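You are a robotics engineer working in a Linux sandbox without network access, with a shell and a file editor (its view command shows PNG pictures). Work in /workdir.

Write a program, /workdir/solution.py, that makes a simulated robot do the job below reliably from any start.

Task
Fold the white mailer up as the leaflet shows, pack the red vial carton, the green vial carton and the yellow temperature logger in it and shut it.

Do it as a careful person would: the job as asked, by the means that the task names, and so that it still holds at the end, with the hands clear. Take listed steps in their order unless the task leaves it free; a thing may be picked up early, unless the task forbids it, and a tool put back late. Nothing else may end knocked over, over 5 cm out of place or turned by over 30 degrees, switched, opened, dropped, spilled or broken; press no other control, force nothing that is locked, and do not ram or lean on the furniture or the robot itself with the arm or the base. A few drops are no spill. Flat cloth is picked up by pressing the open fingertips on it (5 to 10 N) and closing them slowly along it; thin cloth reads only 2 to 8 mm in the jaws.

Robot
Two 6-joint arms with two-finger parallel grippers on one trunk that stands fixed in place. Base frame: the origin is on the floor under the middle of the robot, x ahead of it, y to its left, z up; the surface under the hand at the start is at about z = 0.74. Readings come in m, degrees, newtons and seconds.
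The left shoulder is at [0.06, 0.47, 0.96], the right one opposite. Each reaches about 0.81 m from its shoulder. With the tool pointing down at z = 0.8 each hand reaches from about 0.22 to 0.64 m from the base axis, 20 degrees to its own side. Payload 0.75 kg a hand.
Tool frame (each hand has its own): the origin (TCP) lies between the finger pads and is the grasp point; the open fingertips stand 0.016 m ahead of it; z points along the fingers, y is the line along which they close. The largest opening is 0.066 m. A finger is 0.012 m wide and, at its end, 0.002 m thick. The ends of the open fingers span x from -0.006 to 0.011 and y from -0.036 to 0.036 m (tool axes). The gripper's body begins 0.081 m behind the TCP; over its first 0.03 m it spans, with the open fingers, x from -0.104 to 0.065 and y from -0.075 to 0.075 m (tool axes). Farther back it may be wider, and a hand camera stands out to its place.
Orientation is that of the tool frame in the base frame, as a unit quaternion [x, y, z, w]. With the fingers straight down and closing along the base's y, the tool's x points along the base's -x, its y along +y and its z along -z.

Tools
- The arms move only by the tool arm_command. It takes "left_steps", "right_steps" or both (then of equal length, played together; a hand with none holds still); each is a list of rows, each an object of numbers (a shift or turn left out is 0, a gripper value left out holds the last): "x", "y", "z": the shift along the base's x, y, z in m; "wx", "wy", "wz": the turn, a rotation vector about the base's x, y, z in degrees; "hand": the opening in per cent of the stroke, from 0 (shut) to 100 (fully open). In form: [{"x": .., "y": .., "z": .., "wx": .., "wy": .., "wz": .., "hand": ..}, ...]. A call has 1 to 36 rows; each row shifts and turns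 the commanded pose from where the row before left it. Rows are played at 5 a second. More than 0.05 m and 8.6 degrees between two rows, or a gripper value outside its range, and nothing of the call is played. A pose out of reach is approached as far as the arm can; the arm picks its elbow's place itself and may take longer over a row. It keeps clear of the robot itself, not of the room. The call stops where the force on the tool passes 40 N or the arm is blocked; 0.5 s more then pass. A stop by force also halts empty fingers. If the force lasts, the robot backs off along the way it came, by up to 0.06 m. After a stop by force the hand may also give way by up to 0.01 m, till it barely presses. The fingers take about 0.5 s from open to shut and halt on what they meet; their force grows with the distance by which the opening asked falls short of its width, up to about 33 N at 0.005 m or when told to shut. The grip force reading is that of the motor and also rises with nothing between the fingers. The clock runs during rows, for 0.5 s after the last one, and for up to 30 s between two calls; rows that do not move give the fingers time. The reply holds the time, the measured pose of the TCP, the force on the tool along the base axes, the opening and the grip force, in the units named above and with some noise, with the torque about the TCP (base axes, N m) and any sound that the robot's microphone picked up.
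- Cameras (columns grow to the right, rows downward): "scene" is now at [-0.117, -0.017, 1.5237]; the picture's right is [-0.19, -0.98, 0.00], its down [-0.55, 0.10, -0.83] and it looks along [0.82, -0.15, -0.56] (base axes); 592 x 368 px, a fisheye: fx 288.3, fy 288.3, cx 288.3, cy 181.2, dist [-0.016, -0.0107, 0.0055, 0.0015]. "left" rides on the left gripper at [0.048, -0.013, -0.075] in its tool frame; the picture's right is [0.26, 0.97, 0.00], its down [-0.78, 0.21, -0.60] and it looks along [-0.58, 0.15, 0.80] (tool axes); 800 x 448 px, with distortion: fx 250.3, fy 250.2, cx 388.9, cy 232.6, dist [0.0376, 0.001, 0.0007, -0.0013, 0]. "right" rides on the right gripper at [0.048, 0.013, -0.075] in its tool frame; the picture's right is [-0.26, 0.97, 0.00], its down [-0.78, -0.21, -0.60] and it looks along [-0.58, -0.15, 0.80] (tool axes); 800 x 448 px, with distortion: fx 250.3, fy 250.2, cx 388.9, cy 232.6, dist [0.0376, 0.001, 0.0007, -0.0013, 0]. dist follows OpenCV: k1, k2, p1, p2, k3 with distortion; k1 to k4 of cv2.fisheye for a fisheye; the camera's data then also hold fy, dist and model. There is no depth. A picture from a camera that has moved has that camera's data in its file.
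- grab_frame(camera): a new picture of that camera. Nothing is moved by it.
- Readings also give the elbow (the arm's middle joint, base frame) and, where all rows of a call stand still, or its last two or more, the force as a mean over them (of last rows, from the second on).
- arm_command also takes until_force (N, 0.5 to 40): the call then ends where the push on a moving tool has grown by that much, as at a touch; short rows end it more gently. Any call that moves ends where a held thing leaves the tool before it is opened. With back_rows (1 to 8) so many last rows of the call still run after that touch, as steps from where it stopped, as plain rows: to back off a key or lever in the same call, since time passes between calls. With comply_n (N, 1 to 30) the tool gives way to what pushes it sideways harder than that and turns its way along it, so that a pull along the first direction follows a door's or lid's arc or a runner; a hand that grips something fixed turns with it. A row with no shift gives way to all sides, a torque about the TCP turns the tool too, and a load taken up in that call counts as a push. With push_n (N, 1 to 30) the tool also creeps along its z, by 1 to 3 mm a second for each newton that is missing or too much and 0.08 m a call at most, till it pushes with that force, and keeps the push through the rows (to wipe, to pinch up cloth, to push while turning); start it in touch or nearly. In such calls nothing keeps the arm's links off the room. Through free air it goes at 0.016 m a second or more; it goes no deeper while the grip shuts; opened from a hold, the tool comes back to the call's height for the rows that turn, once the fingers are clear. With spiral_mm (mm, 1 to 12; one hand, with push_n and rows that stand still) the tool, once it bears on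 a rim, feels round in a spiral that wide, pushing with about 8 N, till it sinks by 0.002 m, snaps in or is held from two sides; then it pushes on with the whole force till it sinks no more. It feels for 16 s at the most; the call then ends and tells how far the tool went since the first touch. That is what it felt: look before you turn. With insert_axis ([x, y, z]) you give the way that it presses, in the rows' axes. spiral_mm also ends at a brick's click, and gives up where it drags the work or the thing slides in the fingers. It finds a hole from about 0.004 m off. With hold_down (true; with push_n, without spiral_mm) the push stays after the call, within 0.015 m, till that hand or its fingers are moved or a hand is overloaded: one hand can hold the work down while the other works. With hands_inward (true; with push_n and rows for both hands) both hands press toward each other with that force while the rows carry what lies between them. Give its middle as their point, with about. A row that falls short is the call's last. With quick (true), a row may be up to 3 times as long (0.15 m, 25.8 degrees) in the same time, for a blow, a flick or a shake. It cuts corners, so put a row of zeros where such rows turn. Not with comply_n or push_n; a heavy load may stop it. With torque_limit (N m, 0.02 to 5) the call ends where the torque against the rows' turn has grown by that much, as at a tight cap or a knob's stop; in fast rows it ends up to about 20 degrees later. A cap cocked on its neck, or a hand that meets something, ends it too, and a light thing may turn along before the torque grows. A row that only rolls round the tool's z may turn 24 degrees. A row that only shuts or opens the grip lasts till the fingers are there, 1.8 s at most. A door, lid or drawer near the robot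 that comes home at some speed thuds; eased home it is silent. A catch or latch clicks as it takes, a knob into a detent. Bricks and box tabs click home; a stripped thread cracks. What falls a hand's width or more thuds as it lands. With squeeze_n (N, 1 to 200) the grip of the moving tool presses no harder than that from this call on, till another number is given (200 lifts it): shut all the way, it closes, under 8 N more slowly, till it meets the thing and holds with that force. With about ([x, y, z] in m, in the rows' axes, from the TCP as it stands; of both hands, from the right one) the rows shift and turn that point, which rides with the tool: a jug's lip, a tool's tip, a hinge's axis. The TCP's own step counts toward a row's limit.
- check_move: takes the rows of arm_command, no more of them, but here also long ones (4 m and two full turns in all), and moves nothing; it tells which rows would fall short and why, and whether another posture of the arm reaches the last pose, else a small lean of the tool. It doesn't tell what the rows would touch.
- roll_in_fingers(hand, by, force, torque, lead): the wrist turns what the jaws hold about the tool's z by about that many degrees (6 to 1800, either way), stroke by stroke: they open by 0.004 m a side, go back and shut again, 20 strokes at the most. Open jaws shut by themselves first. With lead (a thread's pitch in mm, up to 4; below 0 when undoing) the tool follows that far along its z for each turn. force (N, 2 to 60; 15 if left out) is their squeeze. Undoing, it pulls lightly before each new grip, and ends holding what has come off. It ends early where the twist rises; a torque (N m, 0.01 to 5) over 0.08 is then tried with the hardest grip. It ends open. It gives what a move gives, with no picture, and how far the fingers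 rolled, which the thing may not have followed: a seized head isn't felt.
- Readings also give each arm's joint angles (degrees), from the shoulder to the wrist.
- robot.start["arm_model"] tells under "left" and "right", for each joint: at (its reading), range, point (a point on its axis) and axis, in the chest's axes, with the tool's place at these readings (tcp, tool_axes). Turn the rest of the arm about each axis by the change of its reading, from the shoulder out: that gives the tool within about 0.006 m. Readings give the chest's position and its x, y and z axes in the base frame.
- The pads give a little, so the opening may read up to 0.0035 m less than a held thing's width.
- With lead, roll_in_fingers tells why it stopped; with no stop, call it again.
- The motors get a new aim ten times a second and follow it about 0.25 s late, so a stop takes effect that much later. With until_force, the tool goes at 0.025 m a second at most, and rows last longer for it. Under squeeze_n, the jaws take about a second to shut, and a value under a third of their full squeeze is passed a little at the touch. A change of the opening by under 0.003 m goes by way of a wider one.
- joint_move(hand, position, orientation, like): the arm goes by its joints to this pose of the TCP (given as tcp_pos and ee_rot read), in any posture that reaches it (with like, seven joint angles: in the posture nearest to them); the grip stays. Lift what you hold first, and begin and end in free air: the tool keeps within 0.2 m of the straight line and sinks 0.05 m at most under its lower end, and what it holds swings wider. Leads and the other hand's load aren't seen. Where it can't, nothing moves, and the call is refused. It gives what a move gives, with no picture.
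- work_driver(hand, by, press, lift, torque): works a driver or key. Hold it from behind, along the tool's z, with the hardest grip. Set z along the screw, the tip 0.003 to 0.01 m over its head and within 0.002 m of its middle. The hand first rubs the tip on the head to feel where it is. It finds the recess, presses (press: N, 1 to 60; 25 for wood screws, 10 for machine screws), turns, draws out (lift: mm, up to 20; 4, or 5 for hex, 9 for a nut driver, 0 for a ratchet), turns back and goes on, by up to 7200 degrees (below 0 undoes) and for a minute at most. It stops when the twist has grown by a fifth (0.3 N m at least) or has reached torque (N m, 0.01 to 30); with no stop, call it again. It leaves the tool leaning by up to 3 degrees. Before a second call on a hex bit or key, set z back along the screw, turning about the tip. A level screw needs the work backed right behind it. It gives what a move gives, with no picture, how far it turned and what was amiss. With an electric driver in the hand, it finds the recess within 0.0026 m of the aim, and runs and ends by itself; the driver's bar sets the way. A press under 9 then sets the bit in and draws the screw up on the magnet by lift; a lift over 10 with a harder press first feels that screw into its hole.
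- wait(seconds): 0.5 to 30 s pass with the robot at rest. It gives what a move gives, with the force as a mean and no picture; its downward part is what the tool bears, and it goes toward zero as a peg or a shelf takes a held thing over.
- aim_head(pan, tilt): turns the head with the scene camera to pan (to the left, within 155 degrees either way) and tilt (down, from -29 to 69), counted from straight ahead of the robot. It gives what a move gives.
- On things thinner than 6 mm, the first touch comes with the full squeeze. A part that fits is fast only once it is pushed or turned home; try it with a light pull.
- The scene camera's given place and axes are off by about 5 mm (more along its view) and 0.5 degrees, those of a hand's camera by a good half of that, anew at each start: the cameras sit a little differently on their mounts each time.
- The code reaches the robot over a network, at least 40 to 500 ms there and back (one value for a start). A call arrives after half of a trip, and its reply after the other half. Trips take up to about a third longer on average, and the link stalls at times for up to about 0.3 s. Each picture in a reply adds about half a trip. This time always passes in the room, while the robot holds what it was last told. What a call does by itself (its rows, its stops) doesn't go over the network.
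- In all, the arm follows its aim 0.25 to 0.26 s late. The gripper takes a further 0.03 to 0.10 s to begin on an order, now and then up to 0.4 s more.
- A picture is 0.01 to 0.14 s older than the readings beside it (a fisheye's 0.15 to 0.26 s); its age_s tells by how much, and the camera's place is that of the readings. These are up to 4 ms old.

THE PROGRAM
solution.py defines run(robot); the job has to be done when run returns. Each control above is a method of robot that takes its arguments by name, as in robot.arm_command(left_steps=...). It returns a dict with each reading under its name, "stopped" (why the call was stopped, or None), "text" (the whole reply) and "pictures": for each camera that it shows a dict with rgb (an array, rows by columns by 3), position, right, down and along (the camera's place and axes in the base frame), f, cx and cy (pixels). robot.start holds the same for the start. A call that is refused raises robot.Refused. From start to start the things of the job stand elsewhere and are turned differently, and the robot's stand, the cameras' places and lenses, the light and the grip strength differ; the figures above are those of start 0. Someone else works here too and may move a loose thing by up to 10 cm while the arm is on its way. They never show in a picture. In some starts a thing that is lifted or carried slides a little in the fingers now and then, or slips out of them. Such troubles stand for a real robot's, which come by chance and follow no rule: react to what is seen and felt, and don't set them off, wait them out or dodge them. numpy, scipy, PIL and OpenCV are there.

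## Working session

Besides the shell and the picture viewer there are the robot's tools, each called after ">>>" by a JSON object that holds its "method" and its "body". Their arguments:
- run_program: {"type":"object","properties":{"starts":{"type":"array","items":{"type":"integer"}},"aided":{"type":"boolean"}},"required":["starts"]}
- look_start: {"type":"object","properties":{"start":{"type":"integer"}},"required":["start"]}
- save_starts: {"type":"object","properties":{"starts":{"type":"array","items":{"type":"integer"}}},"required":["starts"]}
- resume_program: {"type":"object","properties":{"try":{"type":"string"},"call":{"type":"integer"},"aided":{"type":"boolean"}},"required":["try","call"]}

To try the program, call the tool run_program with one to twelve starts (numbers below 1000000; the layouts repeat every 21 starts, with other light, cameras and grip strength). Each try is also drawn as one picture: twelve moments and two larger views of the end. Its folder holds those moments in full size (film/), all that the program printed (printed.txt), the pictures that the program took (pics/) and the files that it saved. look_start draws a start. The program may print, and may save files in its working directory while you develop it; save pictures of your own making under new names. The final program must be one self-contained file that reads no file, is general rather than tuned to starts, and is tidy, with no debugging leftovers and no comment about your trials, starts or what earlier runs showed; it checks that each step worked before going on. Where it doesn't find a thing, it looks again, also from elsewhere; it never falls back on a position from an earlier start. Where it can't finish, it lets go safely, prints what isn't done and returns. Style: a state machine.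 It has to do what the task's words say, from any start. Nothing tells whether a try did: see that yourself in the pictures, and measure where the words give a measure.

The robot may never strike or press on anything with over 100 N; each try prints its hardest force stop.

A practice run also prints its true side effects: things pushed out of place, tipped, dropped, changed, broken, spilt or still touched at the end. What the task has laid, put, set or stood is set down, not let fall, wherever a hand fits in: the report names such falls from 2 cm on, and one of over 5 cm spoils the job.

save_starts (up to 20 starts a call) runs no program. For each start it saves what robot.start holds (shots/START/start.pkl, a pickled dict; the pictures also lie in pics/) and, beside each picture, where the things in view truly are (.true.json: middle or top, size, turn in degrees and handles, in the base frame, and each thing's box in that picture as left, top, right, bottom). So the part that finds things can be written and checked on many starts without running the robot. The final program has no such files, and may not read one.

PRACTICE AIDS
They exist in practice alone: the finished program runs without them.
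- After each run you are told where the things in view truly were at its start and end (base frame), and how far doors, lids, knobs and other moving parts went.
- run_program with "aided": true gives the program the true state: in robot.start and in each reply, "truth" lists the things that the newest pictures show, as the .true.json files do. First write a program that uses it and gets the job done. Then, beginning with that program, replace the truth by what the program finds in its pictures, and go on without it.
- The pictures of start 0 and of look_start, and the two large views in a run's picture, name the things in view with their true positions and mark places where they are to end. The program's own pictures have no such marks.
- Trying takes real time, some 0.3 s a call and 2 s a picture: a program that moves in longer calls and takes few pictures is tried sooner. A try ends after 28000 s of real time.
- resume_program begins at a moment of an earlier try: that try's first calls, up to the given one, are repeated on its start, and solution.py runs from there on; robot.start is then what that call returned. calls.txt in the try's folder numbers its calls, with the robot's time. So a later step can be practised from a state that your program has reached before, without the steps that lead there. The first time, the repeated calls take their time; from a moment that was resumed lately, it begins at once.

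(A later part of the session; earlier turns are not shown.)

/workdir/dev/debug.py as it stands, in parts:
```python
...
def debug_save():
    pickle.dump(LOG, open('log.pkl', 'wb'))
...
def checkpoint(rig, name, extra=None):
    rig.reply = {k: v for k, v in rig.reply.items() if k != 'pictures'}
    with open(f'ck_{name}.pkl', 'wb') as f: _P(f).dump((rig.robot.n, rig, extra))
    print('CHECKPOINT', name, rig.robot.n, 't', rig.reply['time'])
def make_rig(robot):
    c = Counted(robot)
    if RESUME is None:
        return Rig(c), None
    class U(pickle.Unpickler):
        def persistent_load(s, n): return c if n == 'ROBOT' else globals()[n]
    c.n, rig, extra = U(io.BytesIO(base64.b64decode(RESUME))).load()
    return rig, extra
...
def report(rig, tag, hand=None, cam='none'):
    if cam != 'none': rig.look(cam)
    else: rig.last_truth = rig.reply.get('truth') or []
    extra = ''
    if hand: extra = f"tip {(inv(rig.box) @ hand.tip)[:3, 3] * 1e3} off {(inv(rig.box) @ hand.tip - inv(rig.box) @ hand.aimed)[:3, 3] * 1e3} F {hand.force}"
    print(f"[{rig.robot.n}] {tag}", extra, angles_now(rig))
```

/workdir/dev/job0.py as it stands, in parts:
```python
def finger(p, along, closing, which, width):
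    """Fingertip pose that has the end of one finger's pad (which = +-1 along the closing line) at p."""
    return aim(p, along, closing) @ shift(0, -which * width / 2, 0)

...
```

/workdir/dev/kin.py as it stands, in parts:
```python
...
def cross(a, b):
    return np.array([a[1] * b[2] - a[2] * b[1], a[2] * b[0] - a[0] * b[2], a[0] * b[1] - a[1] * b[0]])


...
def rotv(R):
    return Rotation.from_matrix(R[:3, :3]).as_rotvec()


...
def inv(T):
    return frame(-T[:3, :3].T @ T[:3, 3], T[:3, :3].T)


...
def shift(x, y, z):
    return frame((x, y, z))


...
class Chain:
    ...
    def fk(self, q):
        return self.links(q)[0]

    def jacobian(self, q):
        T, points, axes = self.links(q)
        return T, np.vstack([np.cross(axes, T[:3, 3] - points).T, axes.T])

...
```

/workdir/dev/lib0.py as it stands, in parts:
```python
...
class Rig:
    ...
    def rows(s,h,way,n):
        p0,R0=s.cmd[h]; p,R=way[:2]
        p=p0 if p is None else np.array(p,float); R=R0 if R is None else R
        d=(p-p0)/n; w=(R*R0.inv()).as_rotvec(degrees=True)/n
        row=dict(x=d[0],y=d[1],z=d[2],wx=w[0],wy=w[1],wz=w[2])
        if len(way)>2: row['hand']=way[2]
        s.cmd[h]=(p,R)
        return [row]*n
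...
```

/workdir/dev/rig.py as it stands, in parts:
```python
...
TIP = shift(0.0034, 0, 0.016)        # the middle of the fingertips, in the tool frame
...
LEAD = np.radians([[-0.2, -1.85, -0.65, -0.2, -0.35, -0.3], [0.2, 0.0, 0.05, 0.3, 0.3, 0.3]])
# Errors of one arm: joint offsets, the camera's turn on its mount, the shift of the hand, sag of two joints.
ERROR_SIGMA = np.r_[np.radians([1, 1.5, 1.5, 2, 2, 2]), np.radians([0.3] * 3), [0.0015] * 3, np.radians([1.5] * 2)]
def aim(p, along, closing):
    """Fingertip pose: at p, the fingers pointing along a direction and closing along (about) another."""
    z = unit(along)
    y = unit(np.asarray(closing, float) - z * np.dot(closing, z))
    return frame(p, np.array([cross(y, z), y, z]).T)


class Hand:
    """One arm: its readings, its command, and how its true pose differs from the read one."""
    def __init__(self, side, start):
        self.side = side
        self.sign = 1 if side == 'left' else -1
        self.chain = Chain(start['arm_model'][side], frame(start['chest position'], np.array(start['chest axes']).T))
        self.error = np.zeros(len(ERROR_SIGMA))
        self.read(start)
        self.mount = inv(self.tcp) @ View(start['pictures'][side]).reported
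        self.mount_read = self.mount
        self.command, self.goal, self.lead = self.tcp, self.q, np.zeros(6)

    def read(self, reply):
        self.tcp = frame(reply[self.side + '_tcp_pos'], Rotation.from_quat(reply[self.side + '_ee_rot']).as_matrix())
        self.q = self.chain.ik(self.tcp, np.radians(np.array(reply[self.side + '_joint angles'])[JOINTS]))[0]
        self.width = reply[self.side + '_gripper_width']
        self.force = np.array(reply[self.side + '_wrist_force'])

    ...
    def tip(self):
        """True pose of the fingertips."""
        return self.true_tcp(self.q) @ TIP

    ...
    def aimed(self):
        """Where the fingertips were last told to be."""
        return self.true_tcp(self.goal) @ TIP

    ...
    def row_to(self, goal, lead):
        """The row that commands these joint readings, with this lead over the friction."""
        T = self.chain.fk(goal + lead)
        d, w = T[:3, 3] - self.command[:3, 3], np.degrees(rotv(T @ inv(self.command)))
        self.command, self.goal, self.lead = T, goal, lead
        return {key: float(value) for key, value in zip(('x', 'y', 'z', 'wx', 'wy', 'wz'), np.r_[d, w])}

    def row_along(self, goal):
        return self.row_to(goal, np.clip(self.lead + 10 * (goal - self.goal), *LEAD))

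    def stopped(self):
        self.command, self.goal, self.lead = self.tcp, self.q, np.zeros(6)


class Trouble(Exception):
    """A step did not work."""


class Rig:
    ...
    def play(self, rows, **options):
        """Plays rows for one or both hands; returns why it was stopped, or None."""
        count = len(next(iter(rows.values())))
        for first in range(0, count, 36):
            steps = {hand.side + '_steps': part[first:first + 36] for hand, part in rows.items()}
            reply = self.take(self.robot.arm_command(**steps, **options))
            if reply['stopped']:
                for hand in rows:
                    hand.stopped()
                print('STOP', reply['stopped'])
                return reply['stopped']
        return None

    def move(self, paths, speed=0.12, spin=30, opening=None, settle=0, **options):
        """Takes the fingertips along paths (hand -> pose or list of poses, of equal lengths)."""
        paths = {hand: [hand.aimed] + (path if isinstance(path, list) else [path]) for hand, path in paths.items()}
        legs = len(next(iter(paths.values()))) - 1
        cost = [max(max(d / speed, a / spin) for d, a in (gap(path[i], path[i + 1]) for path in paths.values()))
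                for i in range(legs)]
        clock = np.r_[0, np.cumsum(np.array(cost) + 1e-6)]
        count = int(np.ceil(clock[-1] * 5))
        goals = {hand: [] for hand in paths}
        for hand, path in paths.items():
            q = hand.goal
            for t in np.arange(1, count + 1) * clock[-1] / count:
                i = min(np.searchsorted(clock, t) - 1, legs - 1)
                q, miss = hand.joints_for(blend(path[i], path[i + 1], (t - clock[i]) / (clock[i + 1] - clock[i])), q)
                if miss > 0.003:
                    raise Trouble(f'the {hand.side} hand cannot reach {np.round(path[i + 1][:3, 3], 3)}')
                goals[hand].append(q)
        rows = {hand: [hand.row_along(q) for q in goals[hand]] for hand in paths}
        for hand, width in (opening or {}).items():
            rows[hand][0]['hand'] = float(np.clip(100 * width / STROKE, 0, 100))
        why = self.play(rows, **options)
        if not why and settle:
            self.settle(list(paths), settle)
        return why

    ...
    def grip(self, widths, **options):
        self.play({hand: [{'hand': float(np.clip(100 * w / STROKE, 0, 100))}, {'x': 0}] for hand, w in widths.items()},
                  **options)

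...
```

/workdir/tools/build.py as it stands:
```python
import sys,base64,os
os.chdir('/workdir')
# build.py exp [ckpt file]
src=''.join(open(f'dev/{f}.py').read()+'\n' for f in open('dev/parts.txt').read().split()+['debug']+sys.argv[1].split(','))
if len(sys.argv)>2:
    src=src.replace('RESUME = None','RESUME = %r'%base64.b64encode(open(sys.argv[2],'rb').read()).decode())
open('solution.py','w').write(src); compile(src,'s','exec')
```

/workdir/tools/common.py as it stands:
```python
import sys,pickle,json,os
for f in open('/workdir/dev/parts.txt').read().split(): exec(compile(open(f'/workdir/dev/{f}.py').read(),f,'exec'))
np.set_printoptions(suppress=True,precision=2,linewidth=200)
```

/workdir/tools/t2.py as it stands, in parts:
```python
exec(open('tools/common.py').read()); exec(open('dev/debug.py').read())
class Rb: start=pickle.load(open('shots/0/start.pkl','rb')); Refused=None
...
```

>>> {"method": "run_program", "body": {"starts": [0]}}

```text
start 0: the program crashed; ended at 75 s after 53 calls; force stops 1, the hardest at 52 N; side effects: none; picture: runs/010_start0/film.png
truly, at the start (base frame, m): white mailer middle [0.323, -0.028, 0.741], turned -106.0 degrees; red vial carton middle [0.319, 0.277, 0.756], turned -115.0 degrees; white mailer inside top [0.327, -0.029, 0.743], turned -106.0 degrees; green vial carton middle [0.436, 0.258, 0.756], turned -93.0 degrees; yellow temperature logger middle [0.35, -0.436, 0.749], turned -130.0 degrees; white mailer left wall top middle [0.367, 0.126, 0.741], turned to 0.0 degrees (shut 90.0, open 0.0); white mailer left outer wall middle [0.358, 0.092, 0.741], turned to -0.0 degrees (shut 90.0, open 0.0); white mailer left front ear middle [0.274, 0.105, 0.741], turned to -0.0 degrees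 (shut 90.0, open 0.0); white mailer left inner wall middle [0.377, 0.159, 0.741], turned to 0.0 degrees (shut 90.0, open 0.0); white mailer right back ear middle [0.372, -0.16, 0.741], turned to 0.0 degrees (shut 90.0, open 0.0); white mailer right outer wall middle [0.288, -0.148, 0.741], turned to -0.0 degrees (shut 90.0, open 0.0); white mailer right wall top middle [0.278, -0.181, 0.741], turned to 0.0 degrees (shut 90.0, open 0.0); white mailer left back ear middle [0.435, 0.058, 0.741], turned to 0.0 degrees (shut 90.0, open 0.0); white mailer right inner wall middle [0.269, -0.214, 0.741], turned to 0.0 degrees (shut 90.0, open 0.0); white mailer back wall middle [0.405, -0.051, 0.741], turned to -0.0 degrees (shut 90.0, open 0.0); white mailer front wall middle [0.241, -0.004, 0.741], turned to 0.0 degrees (shut 90.0, open 0.0)
truly, at the end (base frame, m): white mailer middle [0.323, -0.028, 0.741], turned -106.0 degrees; red vial carton middle [0.319, 0.277, 0.756], turned -115.0 degrees; white mailer inside top [0.327, -0.029, 0.743], turned -106.0 degrees; green vial carton middle [0.436, 0.258, 0.756], turned -93.0 degrees; yellow temperature logger middle [0.35, -0.436, 0.749], turned -130.0 degrees; white mailer right lid wing middle [0.456, -0.176, 0.741], turned to 0.0 degrees (shut 90.0, open 0.0); white mailer right back ear middle [0.372, -0.16, 0.741], turned to 0.0 degrees (shut 90.0, open 0.0); white mailer tuck flap middle [0.563, -0.097, 0.741], turned to -0.0 degrees (shut 90.0, open 0.0); white mailer lid middle [0.486, -0.075, 0.741], turned to -0.0 degrees (shut 90.0, open 0.0); white mailer right inner wall middle [0.269, -0.214, 0.741], turned to 0.0 degrees (shut 90.0, open 0.0); white mailer right wall top middle [0.278, -0.181, 0.741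], turned to 0.0 degrees (shut 90.0, open 0.0); white mailer back wall middle [0.405, -0.051, 0.741], turned to -0.0 degrees (shut 90.0, open 0.0); white mailer right outer wall middle [0.288, -0.148, 0.741], turned to -0.0 degrees (shut 90.0, open 0.0); white mailer left wall top middle [0.367, 0.126, 0.741], turned to 0.0 degrees (shut 90.0, open 0.0); white mailer left outer wall middle [0.358, 0.092, 0.741], turned to -0.0 degrees (shut 90.0, open 0.0); white mailer left front ear middle [0.274, 0.105, 0.741], turned to -0.0 degrees (shut 90.0, open 0.0)
truly, parts that move: white mailer left wall top turns from 90 (shut) to 0 (open) degrees: 0 at the start, 0 to 0 on the way, 0 at the end; white mailer left outer wall turns from 90 (shut) to 0 (open) degrees: -0 at the start, -0 to -0 on the way, -0 at the end; white mailer left front ear turns from 90 (shut) to 0 (open) degrees: -0 at the start, -0 to -0 on the way, -0 at the end; white mailer left inner wall turns from 90 (shut) to 0 (open) degrees: 0 at the start, 0 to 0 on the way, 0 at the end; white mailer right back ear turns from 90 (shut) to 0 (open) degrees: 0 at the start, 0 to 0 on the way, 0 at the end; white mailer right outer wall turns from 90 (shut) to 0 (open) degrees: -0 at the start, -0 to -0 on the way, -0 at the end; white mailer right wall top turns from 90 (shut) to 0 (open) degrees: 0 at the start, 0 to 0 on the way, 0 at the end; white mailer left back ear turns from 90 (shut) to 0 (open) degrees: 0 at the start, 0 to 0 on the way, 0 at the end
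STOP stopped in row 6 (right hand): the force on the tool passed its limit at 52 N (the readings are from after the stop); the commanded pose is now the measured one
Traceback (most recent call last):
  File "solution.py", line 689, in run
    rig.move({R:f(0.85)})
    ~~~~~~~~^^^^^^^^^^^^^
  File "solution.py", line 510, in move
    why = self.play(rows, **options)
  File "solution.py", line 482, in play
    reply = self.take(self.robot.arm_command(**steps, **options))
                      ~~~~~~~~~~~~~~~~~~~~~~^^^^^^^^^^^^^^^^^^^^
  File "solution.py", line 609, in g
    return f(**kw)
Refused: row 1 steps farther than a row can; nothing moved
```

```bash
cd /workdir; python3 - <<'E'
s=open('dev/rig.py').read()
s=s.replace('''        count = len(next(iter(rows.values())))
        for first''','''        rows = split_long_rows(rows)
        count = len(next(iter(rows.values())))
        for first''')
s=s.replace('''class Trouble(''','''def split_long_rows(rows):
    """Cuts rows (hand -> list) that are longer than the robot takes into equal parts."""
    out = {hand: [] for hand in rows}
    for both in zip(*rows.values()):
        size = max(np.linalg.norm([row.get(key, 0) for key in keys]) / limit for row in both
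                   for keys, limit in ((('x', 'y', 'z'), 0.049), (('wx', 'wy', 'wz'), 8.5)))
        parts = int(size) + 1
        for hand, row in zip(rows, both):
            out[hand] += [{key: value if key == 'hand' else value / parts for key, value in row.items()}] * parts
    return out


class Trouble(''')
open('dev/rig.py','w').write(s)
E
grep CHECK runs/009_start0/printed.txt
cat > dev/e5.py <<'E'
def run(robot):
  try:
    rig,_=make_rig(robot); R=rig.right; out=[]; rng=np.random.default_rng(1)
    def rec(): out.append((R.goal+R.lead,R.q,R.force,np.array(rig.reply['right_ft_torque'])))
    rig.grip({R:0})
    for p,along in (((0.24,-0.32),(0.2,0.4,-1)),((0.48,-0.27),(0.6,0.6,-1))):
        f=lambda z: aim((*p,z),along,(0,1,0))
        rig.move({R:[f(0.85),f(0.76)]}); rec(); rig.move({R:f(0.739)},speed=0.03); rec(); print(R.tip[:3,3]*1e3)
        q=R.q.copy()
        base=np.array([0,0.016,0.005,0,0,0])
        for i in range(22):
            lead=base+np.radians(rng.uniform(-1,1,6)*[0.4,0.6,0.4,0.6,0.6,0.6])
            if rig.play({R:[R.row_to(q,lead),{'x':0},{'x':0},{'x':0}]}): break
            rec()
        rig.move({R:f(0.85)})
  finally: pickle.dump(out,open('log.pkl','wb'))
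E
python3 tools/build.py job0,e5 runs/009_start0/ck_survey.pkl
```

```text
CHECKPOINT survey 18 t 25.4
```

>>> {"method": "resume_program", "body": {"try": "runs/009_start0", "call": 18}}

```text
start 0: the program ran to its end; ended at 101 s after 51 calls; force stops 0; side effects: none; picture: runs/011_start0/film.png
truly, at the start (base frame, m): white mailer middle [0.323, -0.028, 0.741], turned -106.0 degrees; red vial carton middle [0.319, 0.277, 0.756], turned -115.0 degrees; white mailer inside top [0.327, -0.029, 0.743], turned -106.0 degrees; green vial carton middle [0.436, 0.258, 0.756], turned -93.0 degrees; yellow temperature logger middle [0.35, -0.436, 0.749], turned -130.0 degrees; white mailer left wall top middle [0.367, 0.126, 0.741], turned to 0.0 degrees (shut 90.0, open 0.0); white mailer left outer wall middle [0.358, 0.092, 0.741], turned to -0.0 degrees (shut 90.0, open 0.0); white mailer left front ear middle [0.274, 0.105, 0.741], turned to -0.0 degrees (shut 90.0, open 0.0); white mailer left inner wall middle [0.377, 0.159, 0.741], turned to 0.0 degrees (shut 90.0, open 0.0); white mailer right back ear middle [0.372, -0.16, 0.741], turned to 0.0 degrees (shut 90.0, open 0.0); white mailer right outer wall middle [0.288, -0.148, 0.741], turned to -0.0 degrees (shut 90.0, open 0.0); white mailer right wall top middle [0.278, -0.181, 0.741], turned to 0.0 degrees (shut 90.0, open 0.0); white mailer left back ear middle [0.435, 0.058, 0.741], turned to 0.0 degrees (shut 90.0, open 0.0); white mailer right inner wall middle [0.269, -0.214, 0.741], turned to 0.0 degrees (shut 90.0, open 0.0); white mailer back wall middle [0.405, -0.051, 0.741], turned to -0.0 degrees (shut 90.0, open 0.0); white mailer front wall middle [0.241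, -0.004, 0.741], turned to 0.0 degrees (shut 90.0, open 0.0)
truly, at the end (base frame, m): white mailer middle [0.323, -0.028, 0.741], turned -106.0 degrees; red vial carton middle [0.319, 0.277, 0.756], turned -115.0 degrees; white mailer inside top [0.327, -0.029, 0.743], turned -106.0 degrees; green vial carton middle [0.436, 0.258, 0.756], turned -93.0 degrees; yellow temperature logger middle [0.35, -0.436, 0.749], turned -130.0 degrees; white mailer left inner wall middle [0.377, 0.159, 0.741], turned to 0.0 degrees (shut 90.0, open 0.0); white mailer left wall top middle [0.367, 0.126, 0.741], turned to 0.0 degrees (shut 90.0, open 0.0); white mailer right lid wing middle [0.456, -0.176, 0.741], turned to 0.0 degrees (shut 90.0, open 0.0); white mailer left outer wall middle [0.358, 0.092, 0.741], turned to -0.0 degrees (shut 90.0, open 0.0); white mailer left front ear middle [0.274, 0.105, 0.741], turned to -0.0 degrees (shut 90.0, open 0.0); white mailer right back ear middle [0.372, -0.16, 0.741], turned to 0.0 degrees (shut 90.0, open 0.0); white mailer left back ear middle [0.435, 0.058, 0.741], turned to 0.0 degrees (shut 90.0, open 0.0); white mailer tuck flap middle [0.563, -0.097, 0.741], turned to -0.0 degrees (shut 90.0, open 0.0); white mailer lid middle [0.486, -0.075, 0.741], turned to -0.0 degrees (shut 90.0, open 0.0); white mailer right inner wall middle [0.269, -0.214, 0.741], turned to 0.0 degrees (shut 90.0, open 0.0); white mailer right wall top middle [0.278, -0.181, 0.741], turned to 0.0 degrees (shut 90.0, open 0.0)
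truly, parts that move: white mailer left wall top turns from 90 (shut) to 0 (open) degrees: 0 at the start, 0 to 0 on the way, 0 at the end; white mailer left outer wall turns from 90 (shut) to 0 (open) degrees: -0 at the start, -0 to -0 on the way, -0 at the end; white mailer left front ear turns from 90 (shut) to 0 (open) degrees: -0 at the start, -0 to -0 on the way, -0 at the end; white mailer left inner wall turns from 90 (shut) to 0 (open) degrees: 0 at the start, 0 to 0 on the way, 0 at the end; white mailer right back ear turns from 90 (shut) to 0 (open) degrees: 0 at the start, 0 to 0 on the way, 0 at the end; white mailer right outer wall turns from 90 (shut) to 0 (open) degrees: -0 at the start, -0 to -0 on the way, -0 at the end; white mailer right wall top turns from 90 (shut) to 0 (open) degrees: 0 at the start, 0 to 0 on the way, 0 at the end; white mailer left back ear turns from 90 (shut) to 0 (open) degrees: 0 at the start, 0 to 0 on the way, 0 at the end
[ 242.  -319.5  765.9]
[ 479.5 -274.3  763.2]
```

```bash
cd /workdir; sed -n '16,24p' runs/011_start0/calls.txt; cat > tools/t3.py <<'E'
exec(open('tools/common.py').read())
st=pickle.load(open('shots/0/start.pkl','rb')); ch=Hand('right',st).chain
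L=pickle.load(open(sys.argv[1]+'/log.pkl','rb'))
for qc,q,F,T in L[:8]+L[24:30]: print(np.degrees(qc-q),ch.fk(q)[:3,3]*1e3,F,T)
E
python3 tools/t3.py runs/011_start0
```

```text
16 23.4 s arm_command
17 23.5 s grab_frame
18 25.4 s arm_command
19 27.0 s arm_command
20 29.4 s arm_command
21 30.4 s arm_command
22 31.9 s arm_command
23 33.3 s arm_command
24 34.7 s arm_command
[ 0.34  2.53  0.25  8.43  1.09 -8.11] [ 239.   -331.11  782.  ] [0.4 3.5 2.2] [-0.34 -0.04 -0.01]
[  0.45   9.46  -0.73  24.67   5.14 -25.44] [ 238.8 -331.4  780. ] [-0.1  1.1  3.2] [-0.26 -0.02 -0.01]
[  0.41   8.27  -0.06  41.57   0.58 -42.03] [ 231.9 -339.1  795.4] [ 4.8  5.8 -4.6] [-0.13 -0.2  -0.17]
[  0.32   8.28   0.13  40.43   0.77 -41.51] [ 231.  -336.9  797.6] [ 8.2  3.1 -4.1] [-0.17 -0.18 -0.12]
[  0.02   8.72  -0.18  41.31   0.37 -41.97] [ 231.1 -338.6  797. ] [ 5.5  5.  -3.6] [0.21 0.2  0.06]
[  0.43   8.57  -0.02  41.06   0.43 -41.64] [ 231.1 -339.4  798.3] [ 6.6  5.3 -3.2] [-0.2  -0.2  -0.06]
[  0.85   9.2   -0.19  42.83   0.02 -43.37] [ 229.9 -339.7  798.1] [ 4.4  0.3 -0.5] [0.05 0.07 0.09]
[  0.14   8.66  -0.13  43.61   0.59 -44.2 ] [ 229.5 -338.6  798.7] [ 1.9  4.6 -4.3] [-0.17 -0.21 -0.15]
[ -0.05   4.83  -1.53  10.43   2.38 -10.83] [ 471.5 -282.9  798.6] [-4.8 -1.5  4.7] [-0.26  0.01 -0.08]
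[ 0.01  4.67 -2.06  6.21  2.38 -6.81] [ 470.3 -283.3  775.5] [-5.5 -2.1  5.6] [-0.3   0.08 -0.11]
[  0.33   2.86  -1.19   9.71   1.76 -10.3 ] [ 455.2 -289.1  774.1] [ 9.6  2.1 -8.2] [ 0.25 -0.02  0.16]
[  0.2    2.89  -1.74  10.48   1.67 -11.02] [ 456.  -290.5  775.9] [ 1.5 -0.2 -6.3] [ 0.27 -0.04  0.07]
[  0.06   3.27  -1.45  10.09   2.07 -10.75] [ 457.6 -290.3  777. ] [ 2.2  0.6 -3.6] [ 0.    0.01 -0.03]
[  0.37   2.85  -1.42  12.13   1.7  -12.2 ] [ 456.2 -290.1  776.5] [ 1.1 -2.1 -5.6] [0.32 0.01 0.07]
```

```bash
cd /workdir; python3 - <<'E'
s=open('dev/debug.py').read()
s=s.replace('''            return f(**kw)
''','''            r = f(**kw)
            odd = [l for l in r['text'].split('\\n') if not l.startswith(('time:', 'left_', 'right_', 'chest ', 'head pan', 'taken', 'left joints allow', 'right joints allow', 'truth'))]
            if odd: print(f'<{s.n}>', ' / '.join(odd)[:400])
            return r
''')
open('dev/debug.py','w').write(s)
s=open('dev/e5.py').read()
s=s.replace("(((0.24,-0.32),(0.2,0.4,-1)),((0.48,-0.27),(0.6,0.6,-1)))","(((0.48,-0.27),(0.4,0.3,-1)),((0.30,-0.32),(0,0,-1)))").replace("    rig.grip({R:0})","    rig.grip({R:0}); rig.move({R:R.aimed@shift(0,0,-0.01)}); print((R.tip-R.aimed)[:3,3]*1e3)")
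s=s.replace("        rig.move({R:f(0.85)})\n","        rig.move({R:f(0.85)}); print((R.tip-R.aimed)[:3,3]*1e3)\n    f=lambda z: aim((0.24,-0.32,z),(0.2,0.4,-1),(0,1,0))\n    for z in (0.85,0.8,0.76,0.745,0.85):\n        rig.move({R:f(z)}); print(z,(R.tip-R.aimed)[:3,3]*1e3,np.degrees(R.q),np.degrees(R.goal))\n")
open('dev/e5.py','w').write(s)
E
python3 tools/build.py job0,e5 runs/009_start0/ck_survey.pkl
```

```text
(no output)
```

>>> {"method": "resume_program", "body": {"try": "runs/009_start0", "call": 18}}

```text
start 0: the program ran to its end; ended at 109 s after 57 calls; force stops 0; side effects: none; picture: runs/012_start0/film.png
truly, at the start (base frame, m): white mailer middle [0.323, -0.028, 0.741], turned -106.0 degrees; red vial carton middle [0.319, 0.277, 0.756], turned -115.0 degrees; white mailer inside top [0.327, -0.029, 0.743], turned -106.0 degrees; green vial carton middle [0.436, 0.258, 0.756], turned -93.0 degrees; yellow temperature logger middle [0.35, -0.436, 0.749], turned -130.0 degrees; white mailer left wall top middle [0.367, 0.126, 0.741], turned to 0.0 degrees (shut 90.0, open 0.0); white mailer left outer wall middle [0.358, 0.092, 0.741], turned to -0.0 degrees (shut 90.0, open 0.0); white mailer left front ear middle [0.274, 0.105, 0.741], turned to -0.0 degrees (shut 90.0, open 0.0); white mailer left inner wall middle [0.377, 0.159, 0.741], turned to 0.0 degrees (shut 90.0, open 0.0); white mailer right back ear middle [0.372, -0.16, 0.741], turned to 0.0 degrees (shut 90.0, open 0.0); white mailer right outer wall middle [0.288, -0.148, 0.741], turned to -0.0 degrees (shut 90.0, open 0.0); white mailer right wall top middle [0.278, -0.181, 0.741], turned to 0.0 degrees (shut 90.0, open 0.0); white mailer left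 back ear middle [0.435, 0.058, 0.741], turned to 0.0 degrees (shut 90.0, open 0.0); white mailer right inner wall middle [0.269, -0.214, 0.741], turned to 0.0 degrees (shut 90.0, open 0.0); white mailer back wall middle [0.405, -0.051, 0.741], turned to -0.0 degrees (shut 90.0, open 0.0); white mailer front wall middle [0.241, -0.004, 0.741], turned to 0.0 degrees (shut 90.0, open 0.0)
truly, at the end (base frame, m): white mailer middle [0.323, -0.028, 0.741], turned -106.0 degrees; red vial carton middle [0.319, 0.277, 0.756], turned -115.0 degrees; white mailer inside top [0.327, -0.029, 0.743], turned -106.0 degrees; green vial carton middle [0.436, 0.258, 0.756], turned -93.0 degrees; yellow temperature logger middle [0.35, -0.436, 0.749], turned -130.0 degrees; white mailer left inner wall middle [0.377, 0.159, 0.741], turned to 0.0 degrees (shut 90.0, open 0.0); white mailer left wall top middle [0.367, 0.126, 0.741], turned to 0.0 degrees (shut 90.0, open 0.0); white mailer right inner wall middle [0.269, -0.214, 0.741], turned to 0.0 degrees (shut 90.0, open 0.0); white mailer left outer wall middle [0.358, 0.092, 0.741], turned to -0.0 degrees (shut 90.0, open 0.0); white mailer left front ear middle [0.274, 0.105, 0.741], turned to -0.0 degrees (shut 90.0, open 0.0); white mailer right wall top middle [0.278, -0.181, 0.741], turned to 0.0 degrees (shut 90.0, open 0.0); white mailer right outer wall middle [0.288, -0.148, 0.741], turned to -0.0 degrees (shut 90.0, open 0.0); white mailer left back ear middle [0.435, 0.058, 0.741], turned to 0.0 degrees (shut 90.0, open 0.0); white mailer right back ear middle [0.372, -0.16, 0.741], turned to 0.0 degrees (shut 90.0, open 0.0); white mailer right front ear middle [0.21, -0.113, 0.741], turned to -0.0 degrees (shut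 90.0, open 0.0); white mailer front wall middle [0.241, -0.004, 0.741], turned to 0.0 degrees (shut 90.0, open 0.0)
truly, parts that move: white mailer left wall top turns from 90 (shut) to 0 (open) degrees: 0 at the start, 0 to 0 on the way, 0 at the end; white mailer left outer wall turns from 90 (shut) to 0 (open) degrees: -0 at the start, -0 to -0 on the way, -0 at the end; white mailer left front ear turns from 90 (shut) to 0 (open) degrees: -0 at the start, -0 to -0 on the way, -0 at the end; white mailer left inner wall turns from 90 (shut) to 0 (open) degrees: 0 at the start, 0 to 0 on the way, 0 at the end; white mailer right back ear turns from 90 (shut) to 0 (open) degrees: 0 at the start, 0 to 0 on the way, 0 at the end; white mailer right outer wall turns from 90 (shut) to 0 (open) degrees: -0 at the start, -0 to -0 on the way, -0 at the end; white mailer right wall top turns from 90 (shut) to 0 (open) degrees: 0 at the start, 0 to 0 on the way, 0 at the end; white mailer left back ear turns from 90 (shut) to 0 (open) degrees: 0 at the start, 0 to 0 on the way, 0 at the end
[-1.2 -0.8 -0.4]
[ 480.7 -270.4  741.1]
[-0.4  0.9 -2.7]
[ 300.8 -320.1  739.2]
[ 0.6 -0.  -0.2]
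0.85 [ 3.7 -0.   3.6] [ 27.1 -22.1 156.5  31.1  26.    0.3] [ 27.1 -21.4 156.8  32.1  26.1  -0.5]
0.8 [2.7 0.7 1.6] [ 27.   -7.6 160.2  64.9  13.7 -36. ] [ 27.1  -7.4 160.4  64.6  13.8 -35.3]
<73> right hand out of reach, approached as far as the arm can: row 2 (row 2: the arm would meet the robot's body; short by 0.006 m and 0.0 degrees)
0.76 [ 2.7 -0.9  5.8] [ 26.8   4.4 161.1 111.4  12.9 -83.3] [ 27.1   6.3 161.3 117.5  14.  -89.9]
<74> right hand out of reach, approached as far as the arm can: row 1 (row 1: the arm would meet the robot's body; short by 0.014 m and 0.0 degrees)
0.745 [ 2.5 -0.9 20.8] [ 26.7   4.4 161.2 111.7  13.1 -83.8] [  27.1   11.8  161.2  131.3   16.9 -104.4]
0.85 [-0.3 -3.3 21.1] [ 26.8 -27.  155.4  26.2  31.4   6. ] [ 27.1 -21.4 156.8  32.1  26.1  -0.5]
```

```bash
cd /workdir; cat > tools/t3.py <<'E'
exec(open('tools/common.py').read())
st=pickle.load(open('shots/0/start.pkl','rb')); ch=Hand('right',st).chain
L=pickle.load(open(sys.argv[1]+'/log.pkl','rb'))
for part in (L[1:24],L[25:48]):
    E=np.array([qc-q for qc,q,F,T in part]); F=np.array([np.r_[x[2],x[3]] for x in part]); P=np.array([ch.fk(x[1])[:3,3] for x in part])
    print('pos sd',P.std(0)*1e3,'meanF',F.mean(0),'mean lead',np.degrees(E.mean(0)),'sd',np.degrees(E.std(0)))
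    A=np.c_[E,np.ones(len(E))]; X=np.linalg.lstsq(A,F,rcond=None)[0]; print('res',(F-A@X).std(0)); print(X.T)
    T,J=ch.jacobian(part[5][1]); print('J^T X');print(J.T@X[:6].T); print('Jv');print(J[:3])
E
python3 tools/t3.py runs/012_start0
```

```text
pos sd [0.09 0.2  0.11] meanF [-2.98 -1.89 13.69  0.05  0.11 -0.  ] mean lead [-0.05  0.82  0.25  0.31  0.11 -0.52] sd [0.23 0.35 0.24 1.03 0.35 1.15]
res [1.54 0.81 1.12 0.06 0.18 0.07]
[[  74.43 -266.18  714.26 -154.57   96.68 -127.05   -2.67]
 [-306.24 -154.81  218.65 -229.55  -17.09 -193.5    -1.34]
 [ 191.2   492.88 -144.04  202.1  -149.51  204.85    8.46]
 [  -5.37    0.49    0.98  -13.4    -4.43  -14.11   -0.02]
 [   6.98    1.3     7.53  -10.23  -26.92   -9.55    0.08]
 [  -0.09   -1.64   12.3     9.3   -12.48   10.79    0.04]]
J^T X
[[-143.23  -13.97  -37.13  -56.43  -38.75  -45.26]
 [ -69.95 -166.26  -75.27  -51.52   29.7   -59.77]
 [ -19.2     4.26 -273.16   42.49  -19.71   25.9 ]
 [  -6.44    1.42    0.51  -21.47    0.98  -21.81]
 [ -40.36    9.23  -92.51   -8.67  -39.74  -10.24]
 [  -0.12    1.99   -8.48  -16.1     2.14  -17.52]]
Jv
[[-0.2  -0.18 -0.39  0.01 -0.18  0.  ]
 [ 0.42 -0.08 -0.17  0.03  0.07 -0.  ]
 [ 0.   -0.46 -0.26  0.01 -0.06 -0.  ]]
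pos sd [0.15 0.14 0.26] meanF [-1.02  0.18 16.98 -0.04  0.07 -0.01] mean lead [-0.01  0.65  0.26  0.13 -0.13 -0.11] sd [0.25 0.33 0.22 0.25 0.34 0.51]
res [1.33 0.76 2.6  0.09 0.14 0.04]
[[ 175.68 -166.64  687.94  165.37  198.46   79.83   -1.93]
 [-347.25 -174.29  378.52  -62.98  171.64   32.72    1.02]
 [ -74.54  640.96  141.52  -50.24 -371.1     9.38    8.29]
 [  -3.67    6.42  -15.57   -4.32   12.65   -3.06   -0.01]
 [  -0.89  -16.85   15.45    7.97  -14.84   -0.04    0.14]
 [  -6.83   -0.64    5.27    3.51   -1.5     9.06   -0.02]]
J^T X
[[-118.93  -17.35   -9.02  -37.54    9.63    4.66]
 [  30.04 -155.5  -179.51    1.83   35.22  -18.46]
 [  28.17    4.02 -366.06  -34.11  -90.05  -39.6 ]
 [ -27.16   -5.67   -9.32  -14.31    5.96  -10.35]
 [   7.16   24.71 -136.19  -12.43  -68.55  -15.46]
 [   6.76    0.39   -5.26   -3.4     1.41   -9.12]]
Jv
[[-0.16 -0.17 -0.4  -0.04 -0.17  0.  ]
 [ 0.24 -0.11 -0.25  0.07 -0.1  -0.  ]
 [ 0.   -0.29 -0.14  0.   -0.01 -0.  ]]
```

```bash
cd /workdir; python3 - <<'E'
s=open('dev/rig.py').read()
s=s.replace('''# Errors of one''','''STIFFNESS = np.array([130.0, 170, 230, 15, 45, 12])      # of the joints, N m/rad
# Errors of one''')
s=s.replace('''        self.command, self.goal, self.lead = self.tcp, self.q, np.zeros(6)

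    def read''','''        self.stopped()

    def read''')
s=s.replace('''        T = self.chain.fk(goal + lead)
''','''        T, J = self.chain.jacobian(goal)
        load = J.T @ np.r_[self.push, cross(T[:3, :3] @ TIP[:3, 3], self.push)]
        T = self.chain.fk(goal + lead + load / STIFFNESS)
''')
s=s.replace('''        self.command, self.goal, self.lead = self.tcp, self.q, np.zeros(6)

''','''        self.command, self.goal, self.lead, self.push = self.tcp, self.q, np.zeros(6), np.zeros(3)

''')
s=s.replace('''            if reply['stopped']:
                for hand in rows:
                    hand.stopped()
                print('STOP', reply['stopped'])
                return reply['stopped']
''','''            why = reply['stopped'] or ('out of reach' if 'out of reach' in reply['text'] else None)
            if why:
                for hand in rows:
                    if reply['stopped'] or f'{hand.side} hand out of reach' in reply['text']:
                        hand.stopped()
                return why
''')
s=s.replace("opening=None, settle=0, **options","opening=None, push=None, settle=0, **options")
s=s.replace('''        rows = {hand: [hand.row_along(q) for q in goals[hand]] for hand in paths}
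''','''        rows = {hand: [] for hand in paths}
        for hand in paths:
            before, after = hand.push, np.array((push or {}).get(hand, (0, 0, 0)), float)
            for i, q in enumerate(goals[hand]):
                hand.push = before + (after - before) * min(1, (i + 1) / min(count, 3))
                rows[hand].append(hand.row_along(q))
''')
open('dev/rig.py','w').write(s)
E
cat > dev/e4.py <<'E'
def run(robot):
  try:
    rig,_=make_rig(robot); B=rig.box; L,R=rig.left,rig.right
    for h in (L,R): h.push=np.zeros(3)
    def probe(T):
        T=T@inv(TIP); d=T[:3,3]-R.command[:3,3]; w=np.degrees(rotv(T@inv(R.command)))
        print(T[:3,3]*1e3,robot.check_move(right_steps=[dict(zip(('x','y','z','wx','wy','wz'),np.r_[d,w])),dict(x=-0.25)])['text'][30:130])
    for z in (0.70,0.745,0.78,0.82): probe(aim((0.33,-0.08,z),(0,0.3,-1),(-1,0,0)))
    probe(aim((0.33,-0.08,0.745),(0,0.3,-1),(0,1,0)))
    hold=lambda z: B@aim((0.055,0.045,z),(0,-0.7,-1),(-1,0,0))
    rig.move({L:hold(0.02)}); rig.move({L:hold(0.004)},speed=0.03); report(rig,'above',L)
    rig.move({L:hold(0.004)},push={L:(0,0,-8)}); report(rig,'8',L)
    rig.move({L:hold(0.004)},push={L:(0,0,-18)}); report(rig,'18',L)
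    W=0.066
    f=lambda v,z: B@finger((0.08,-v,z),(0,0.5,-1),(0,1,1),-1,W)
    arc=lambda a,r: f(0.09+r*np.cos(np.radians(a)),0.0012+r*np.sin(np.radians(a)))
    rig.move({R:[f(0.17,0.06),f(0.147,0.01)]}); 
    rig.move({R:f(0.145,0.0012)},speed=0.02,settle=2); report(rig,'down',R,R)
    rig.move({R:arc(0,0.049)},speed=0.02); report(rig,'touch',R)
    def F(a): return B[:3,:3]@np.array([0,np.cos(np.radians(a)),-np.sin(np.radians(a))])*6
    rig.move({R:arc(0,0.049)},push={R:F(0)}); report(rig,'push',R,R)
    for a in (10,20,35,50):
        rig.move({R:arc(a,0.048)},push={R:F(a)},speed=0.02); report(rig,f'arc {a}',R,R)
    rig.move({R:f(0.16,0.04)}); report(rig,f'released',R,R)
    checkpoint(rig,'ear')
  finally: debug_save()
E
python3 tools/build.py job0,e4 runs/009_start0/ck_survey.pkl
```

```text
(no output)
```

>>> {"method": "resume_program", "body": {"try": "runs/009_start0", "call": 18, "aided": true}}

```text
start 0: the program ran to its end; ended at 47 s after 27 calls; force stops 0; side effects: mailer is still touched; picture: runs/013_start0/film.png
truly, at the start (base frame, m): white mailer middle [0.323, -0.028, 0.741], turned -106.0 degrees; red vial carton middle [0.319, 0.277, 0.756], turned -115.0 degrees; white mailer inside top [0.327, -0.029, 0.743], turned -106.0 degrees; green vial carton middle [0.436, 0.258, 0.756], turned -93.0 degrees; yellow temperature logger middle [0.35, -0.436, 0.749], turned -130.0 degrees; white mailer left wall top middle [0.367, 0.126, 0.741], turned to 0.0 degrees (shut 90.0, open 0.0); white mailer left outer wall middle [0.358, 0.092, 0.741], turned to -0.0 degrees (shut 90.0, open 0.0); white mailer left front ear middle [0.274, 0.105, 0.741], turned to -0.0 degrees (shut 90.0, open 0.0); white mailer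 left inner wall middle [0.377, 0.159, 0.741], turned to 0.0 degrees (shut 90.0, open 0.0); white mailer right back ear middle [0.372, -0.16, 0.741], turned to 0.0 degrees (shut 90.0, open 0.0); white mailer right outer wall middle [0.288, -0.148, 0.741], turned to -0.0 degrees (shut 90.0, open 0.0); white mailer right wall top middle [0.278, -0.181, 0.741], turned to 0.0 degrees (shut 90.0, open 0.0); white mailer left back ear middle [0.435, 0.058, 0.741], turned to 0.0 degrees (shut 90.0, open 0.0); white mailer right inner wall middle [0.269, -0.214, 0.741], turned to 0.0 degrees (shut 90.0, open 0.0); white mailer back wall middle [0.405, -0.051, 0.741], turned to -0.0 degrees (shut 90.0, open 0.0); white mailer front wall middle [0.241, -0.004, 0.741], turned to 0.0 degrees (shut 90.0, open 0.0)
truly, at the end (base frame, m): white mailer middle [0.324, -0.028, 0.741], turned -106.0 degrees; red vial carton middle [0.319, 0.277, 0.756], turned -115.0 degrees; white mailer inside top [0.328, -0.029, 0.743], turned -106.0 degrees; green vial carton middle [0.436, 0.258, 0.756], turned -93.0 degrees; yellow temperature logger middle [0.35, -0.436, 0.749], turned -130.0 degrees; white mailer back wall middle [0.406, -0.052, 0.741], turned to 0.0 degrees (shut 90.0, open 0.0); white mailer left back ear middle [0.436, 0.058, 0.742], turned to 0.0 degrees (shut 90.0, open 0.0); white mailer right back ear middle [0.373, -0.161, 0.742], turned to 1.5 degrees (shut 90.0, open 0.0); white mailer left outer wall middle [0.358, 0.092, 0.741], turned to 0.0 degrees (shut 90.0, open 0.0); white mailer right outer wall middle [0.289, -0.148, 0.742], turned to 0.0 degrees (shut 90.0, open 0.0); white mailer right wall top middle [0.28, -0.182, 0.742], turned to -0.0 degrees (shut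 90.0, open 0.0); white mailer right lid wing middle [0.458, -0.176, 0.742], turned to -0.0 degrees (shut 90.0, open 0.0); white mailer left wall top middle [0.368, 0.125, 0.742], turned to -0.0 degrees (shut 90.0, open 0.0); white mailer right inner wall middle [0.27, -0.215, 0.742], turned to -0.0 degrees (shut 90.0, open 0.0); white mailer left lid wing middle [0.516, 0.026, 0.742], turned to 0.0 degrees (shut 90.0, open 0.0); white mailer lid middle [0.487, -0.075, 0.742], turned to -0.0 degrees (shut 90.0, open 0.0)
truly, parts that move: white mailer left wall top turns from 90 (shut) to 0 (open) degrees: 0 at the start, 0 to 0 on the way, -0 at the end; white mailer left outer wall turns from 90 (shut) to 0 (open) degrees: -0 at the start, -0 to -0 on the way, 0 at the end; white mailer left front ear turns from 90 (shut) to 0 (open) degrees: -0 at the start, -0 to -0 on the way, 0 at the end; white mailer left inner wall turns from 90 (shut) to 0 (open) degrees: 0 at the start, 0 to 0 on the way, -0 at the end; white mailer right back ear turns from 90 (shut) to 0 (open) degrees: 0 at the start, 0 to 13.2 on the way, 1.5 at the end; white mailer right outer wall turns from 90 (shut) to 0 (open) degrees: -0 at the start, -0 to -0 on the way, 0 at the end; white mailer right wall top turns from 90 (shut) to 0 (open) degrees: 0 at the start, 0 to 0 on the way, -0 at the end; white mailer left back ear turns from 90 (shut) to 0 (open) degrees: 0 at the start, 0 to 0 on the way, 0 at the end
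[330.  -81.3 716.3] ow 2 (row 2: the arm would meet the robot's body; short by 0.174 m and 0.0 degrees; no clear posture
[330.  -81.3 761.3] ow 2 (row 2: the arm would meet the robot's body; short by 0.174 m and 0.0 degrees; no clear posture
[330.  -81.3 796.3] ow 2 (row 2: the arm would meet the robot's body; short by 0.158 m and 0.0 degrees; no clear posture
[330.  -81.3 836.3] ow 2 (row 2: the arm would meet the robot's body; short by 0.14 m and 0.0 degrees; no clear posture 
[333.4 -84.6 760.3] ow 2 (row 2: the arm would meet the robot's body; short by 0.155 m and 0.0 degrees; no clear posture
[20] above tip [54.7 44.   4.5] off [-0.3 -1.   0.5] F [-8.5  8.3  7.1]  | box [0.323, -0.028, 0.741] -106.0 tilt 0
[21] 8 tip [54.9 44.1  4.1] off [-0.1 -0.9  0.1] F [ 0.7  1.1 19.7]  | box [0.323, -0.029, 0.741] -106.0 tilt 0
[22] 18 tip [54.9 44.1  4.1] off [-0.1 -0.9  0.1] F [-0.5 -2.1 35.8]  | box [0.323, -0.029, 0.741] -106.0 tilt 0
[27] down tip [  81.  -116.    15.3] off [ 1.1 -0.5 -0.7] F [ 7.2  6.4 -6.8]  | box [0.323, -0.029, 0.741] -106.0 tilt 0
[28] touch tip [  79.2 -110.4   15.1] off [-0.8 -0.9 -0.8] F [-6.9 -6.1  4.2]  | box [0.323, -0.029, 0.741] -106.0 tilt 0
[30] push tip [  79.8 -109.2   14.9] off [-0.2  0.3 -1. ] F [ -6.1 -13.    5.7]  | box [0.323, -0.028, 0.741] -106.0 tilt 0
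[32] arc 10 tip [  80.1 -109.    19.5] off [ 0.1 -1.2 -4.8] F [ 0.6 -7.1 -6.4] right back ear=5 | box [0.324, -0.028, 0.741] -106.0 tilt 0
[34] arc 20 tip [  79.8 -108.    26.4] off [-0.2 -2.4 -5.9] F [ -2.8 -10.4  -5.7] right back ear=13 | box [0.324, -0.028, 0.741] -106.0 tilt 0
[36] arc 35 tip [ 76.2 -97.5  40. ] off [-3.8  2.3 -3.5] F [-1.2 -0.4 -7. ] right back ear=2 | box [0.324, -0.028, 0.741] -106.0 tilt 0
[38] arc 50 tip [ 76.4 -92.3  46.2] off [-3.6 -1.  -6.6] F [-0.6 -1.  -5.8] right back ear=2 | box [0.324, -0.028, 0.741] -106.0 tilt 0
[40] released tip [  80.6 -130.2   53.6] off [ 0.6  0.3 -1.2] F [ 7.8  5.8 -4.6] right back ear=2 | box [0.324, -0.028, 0.741] -106.0 tilt 0
CHECKPOINT ear 40 t 46.9
```

```bash
cd /workdir
cat > dev/e4.py <<'E'
def run(robot):
  try:
    rig,_=make_rig(robot); B=rig.box; L,R=rig.left,rig.right
    f=lambda v,z,W=0.066: B@finger((0.08,-v,z),(0,0.4,-1),(0,1,1),-1,W)
    def rep(t):
        report(rig,t,None,R); print('    finger',(inv(B)@R.tip@shift(0,-R.width/2,0))[:3,3]*1e3,'w',R.width,rig.reply['right_grasp_force'],R.force)
    rig.move({R:[f(0.147,0.01)]}); 
    rig.move({R:f(0.143,0.0005)},speed=0.02,settle=2); rep('down')
    rig.grip({R:0},squeeze_n=6); rep('squeeze')
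    for v,z in ((0.143,0.008),(0.141,0.016),(0.136,0.026),(0.128,0.033)):
        rig.move({R:f(v,z)},speed=0.02); rep(f'up {z}')
    rig.move({R:f(0.18,0.03)},opening={R:0.066}); rep('released')
    checkpoint(rig,'ear')
  finally: debug_save()
E
python3 tools/build.py job0,e4 runs/013_start0/ck_ear.pkl
```

```text
(no output)
```

>>> {"method": "resume_program", "body": {"try": "runs/013_start0", "call": 40, "aided": true}}

```text
start 0: the program ran to its end; ended at 61 s after 17 calls; force stops 0; side effects: mailer is still touched; picture: runs/014_start0/film.png
truly, at the start (base frame, m): white mailer middle [0.323, -0.028, 0.741], turned -106.0 degrees; red vial carton middle [0.319, 0.277, 0.756], turned -115.0 degrees; white mailer inside top [0.327, -0.029, 0.743], turned -106.0 degrees; green vial carton middle [0.436, 0.258, 0.756], turned -93.0 degrees; yellow temperature logger middle [0.35, -0.436, 0.749], turned -130.0 degrees; white mailer left wall top middle [0.367, 0.126, 0.741], turned to 0.0 degrees (shut 90.0, open 0.0); white mailer left outer wall middle [0.358, 0.092, 0.741], turned to -0.0 degrees (shut 90.0, open 0.0); white mailer left front ear middle [0.274, 0.105, 0.741], turned to -0.0 degrees (shut 90.0, open 0.0); white mailer left inner wall middle [0.377, 0.159, 0.741], turned to 0.0 degrees (shut 90.0, open 0.0); white mailer right back ear middle [0.372, -0.16, 0.741], turned to 0.0 degrees (shut 90.0, open 0.0); white mailer right outer wall middle [0.288, -0.148, 0.741], turned to -0.0 degrees (shut 90.0, open 0.0); white mailer right wall top middle [0.278, -0.181, 0.741], turned to 0.0 degrees (shut 90.0, open 0.0); white mailer left back ear middle [0.435, 0.058, 0.741], turned to 0.0 degrees (shut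 90.0, open 0.0); white mailer right inner wall middle [0.269, -0.214, 0.741], turned to 0.0 degrees (shut 90.0, open 0.0); white mailer back wall middle [0.405, -0.051, 0.741], turned to -0.0 degrees (shut 90.0, open 0.0); white mailer front wall middle [0.241, -0.004, 0.741], turned to 0.0 degrees (shut 90.0, open 0.0)
truly, at the end (base frame, m): white mailer middle [0.324, -0.028, 0.741], turned -106.0 degrees; red vial carton middle [0.319, 0.277, 0.756], turned -115.0 degrees; white mailer inside top [0.328, -0.029, 0.743], turned -106.0 degrees; green vial carton middle [0.436, 0.258, 0.756], turned -93.0 degrees; yellow temperature logger middle [0.35, -0.436, 0.749], turned -130.0 degrees; white mailer right back ear middle [0.374, -0.16, 0.742], turned to 1.4 degrees (shut 90.0, open 0.0); white mailer back wall middle [0.406, -0.051, 0.741], turned to 0.0 degrees (shut 90.0, open 0.0); white mailer left back ear middle [0.436, 0.059, 0.742], turned to 0.0 degrees (shut 90.0, open 0.0); white mailer right outer wall middle [0.29, -0.148, 0.742], turned to 0.0 degrees (shut 90.0, open 0.0); white mailer left outer wall middle [0.358, 0.092, 0.742], turned to 0.0 degrees (shut 90.0, open 0.0); white mailer right wall top middle [0.28, -0.182, 0.742], turned to -0.0 degrees (shut 90.0, open 0.0); white mailer right lid wing middle [0.459, -0.175, 0.742], turned to 0.0 degrees (shut 90.0, open 0.0); white mailer right inner wall middle [0.271, -0.215, 0.742], turned to -0.0 degrees (shut 90.0, open 0.0); white mailer left wall top middle [0.368, 0.126, 0.742], turned to -0.0 degrees (shut 90.0, open 0.0); white mailer left lid wing middle [0.516, 0.027, 0.742], turned to 0.0 degrees (shut 90.0, open 0.0); white mailer lid middle [0.487, -0.074, 0.742], turned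 to -0.0 degrees (shut 90.0, open 0.0)
truly, parts that move: white mailer left wall top turns from 90 (shut) to 0 (open) degrees: 0 at the start, 0 to 0 on the way, -0 at the end; white mailer left outer wall turns from 90 (shut) to 0 (open) degrees: -0 at the start, -0 to -0 on the way, 0 at the end; white mailer left front ear turns from 90 (shut) to 0 (open) degrees: -0 at the start, -0 to -0 on the way, 0 at the end; white mailer left inner wall turns from 90 (shut) to 0 (open) degrees: 0 at the start, 0 to 0 on the way, -0 at the end; white mailer right back ear turns from 90 (shut) to 0 (open) degrees: 0 at the start, -0.1 to 13.2 on the way, 1.4 at the end; white mailer right outer wall turns from 90 (shut) to 0 (open) degrees: -0 at the start, -0 to -0 on the way, 0 at the end; white mailer right wall top turns from 90 (shut) to 0 (open) degrees: 0 at the start, 0 to 0 on the way, -0 at the end; white mailer left back ear turns from 90 (shut) to 0 (open) degrees: 0 at the start, 0 to 0 on the way, 0 at the end
[45] down   | box [0.324, -0.028, 0.741] -106.0 tilt 0
    finger [ 82.9 -99.6   3.1] w 0.0649 0.0 [8.  9.7 0.8]
[47] squeeze  right back ear=1 | box [0.324, -0.028, 0.741] -106.0 tilt 0
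    finger [ 84.7 -77.1  13.1] w 0.0001 12.9 [-0.9  0.3 -0.6]
[49] up 0.008  right back ear=1 | box [0.324, -0.028, 0.741] -106.0 tilt 0
    finger [ 76.8 -78.   13.1] w 0.0001 12.6 [-3.3 -3.6 -2.2]
[51] up 0.016  right back ear=1 | box [0.324, -0.028, 0.741] -106.0 tilt 0
    finger [ 76.3 -72.8  17.4] w 0.0001 12.6 [-2.1 -2.6 -5.8]
[53] up 0.026  right back ear=1 | box [0.324, -0.028, 0.741] -106.0 tilt 0
    finger [ 75.1 -69.1  24. ] w 0.0001 12.7 [-0.4 -1.8 -6.9]
[55] up 0.033  right back ear=1 | box [0.324, -0.028, 0.741] -106.0 tilt 0
    finger [ 75.5 -61.2  31. ] w 0.0001 12.7 [-0.1 -1.3 -8.4]
[57] released  right back ear=1 | box [0.324, -0.028, 0.741] -106.0 tilt 0
    finger [  76.6 -141.2   17.9] w 0.0661 0.1 [ 7.9  7.5 -6. ]
CHECKPOINT ear 57 t 60.4
```

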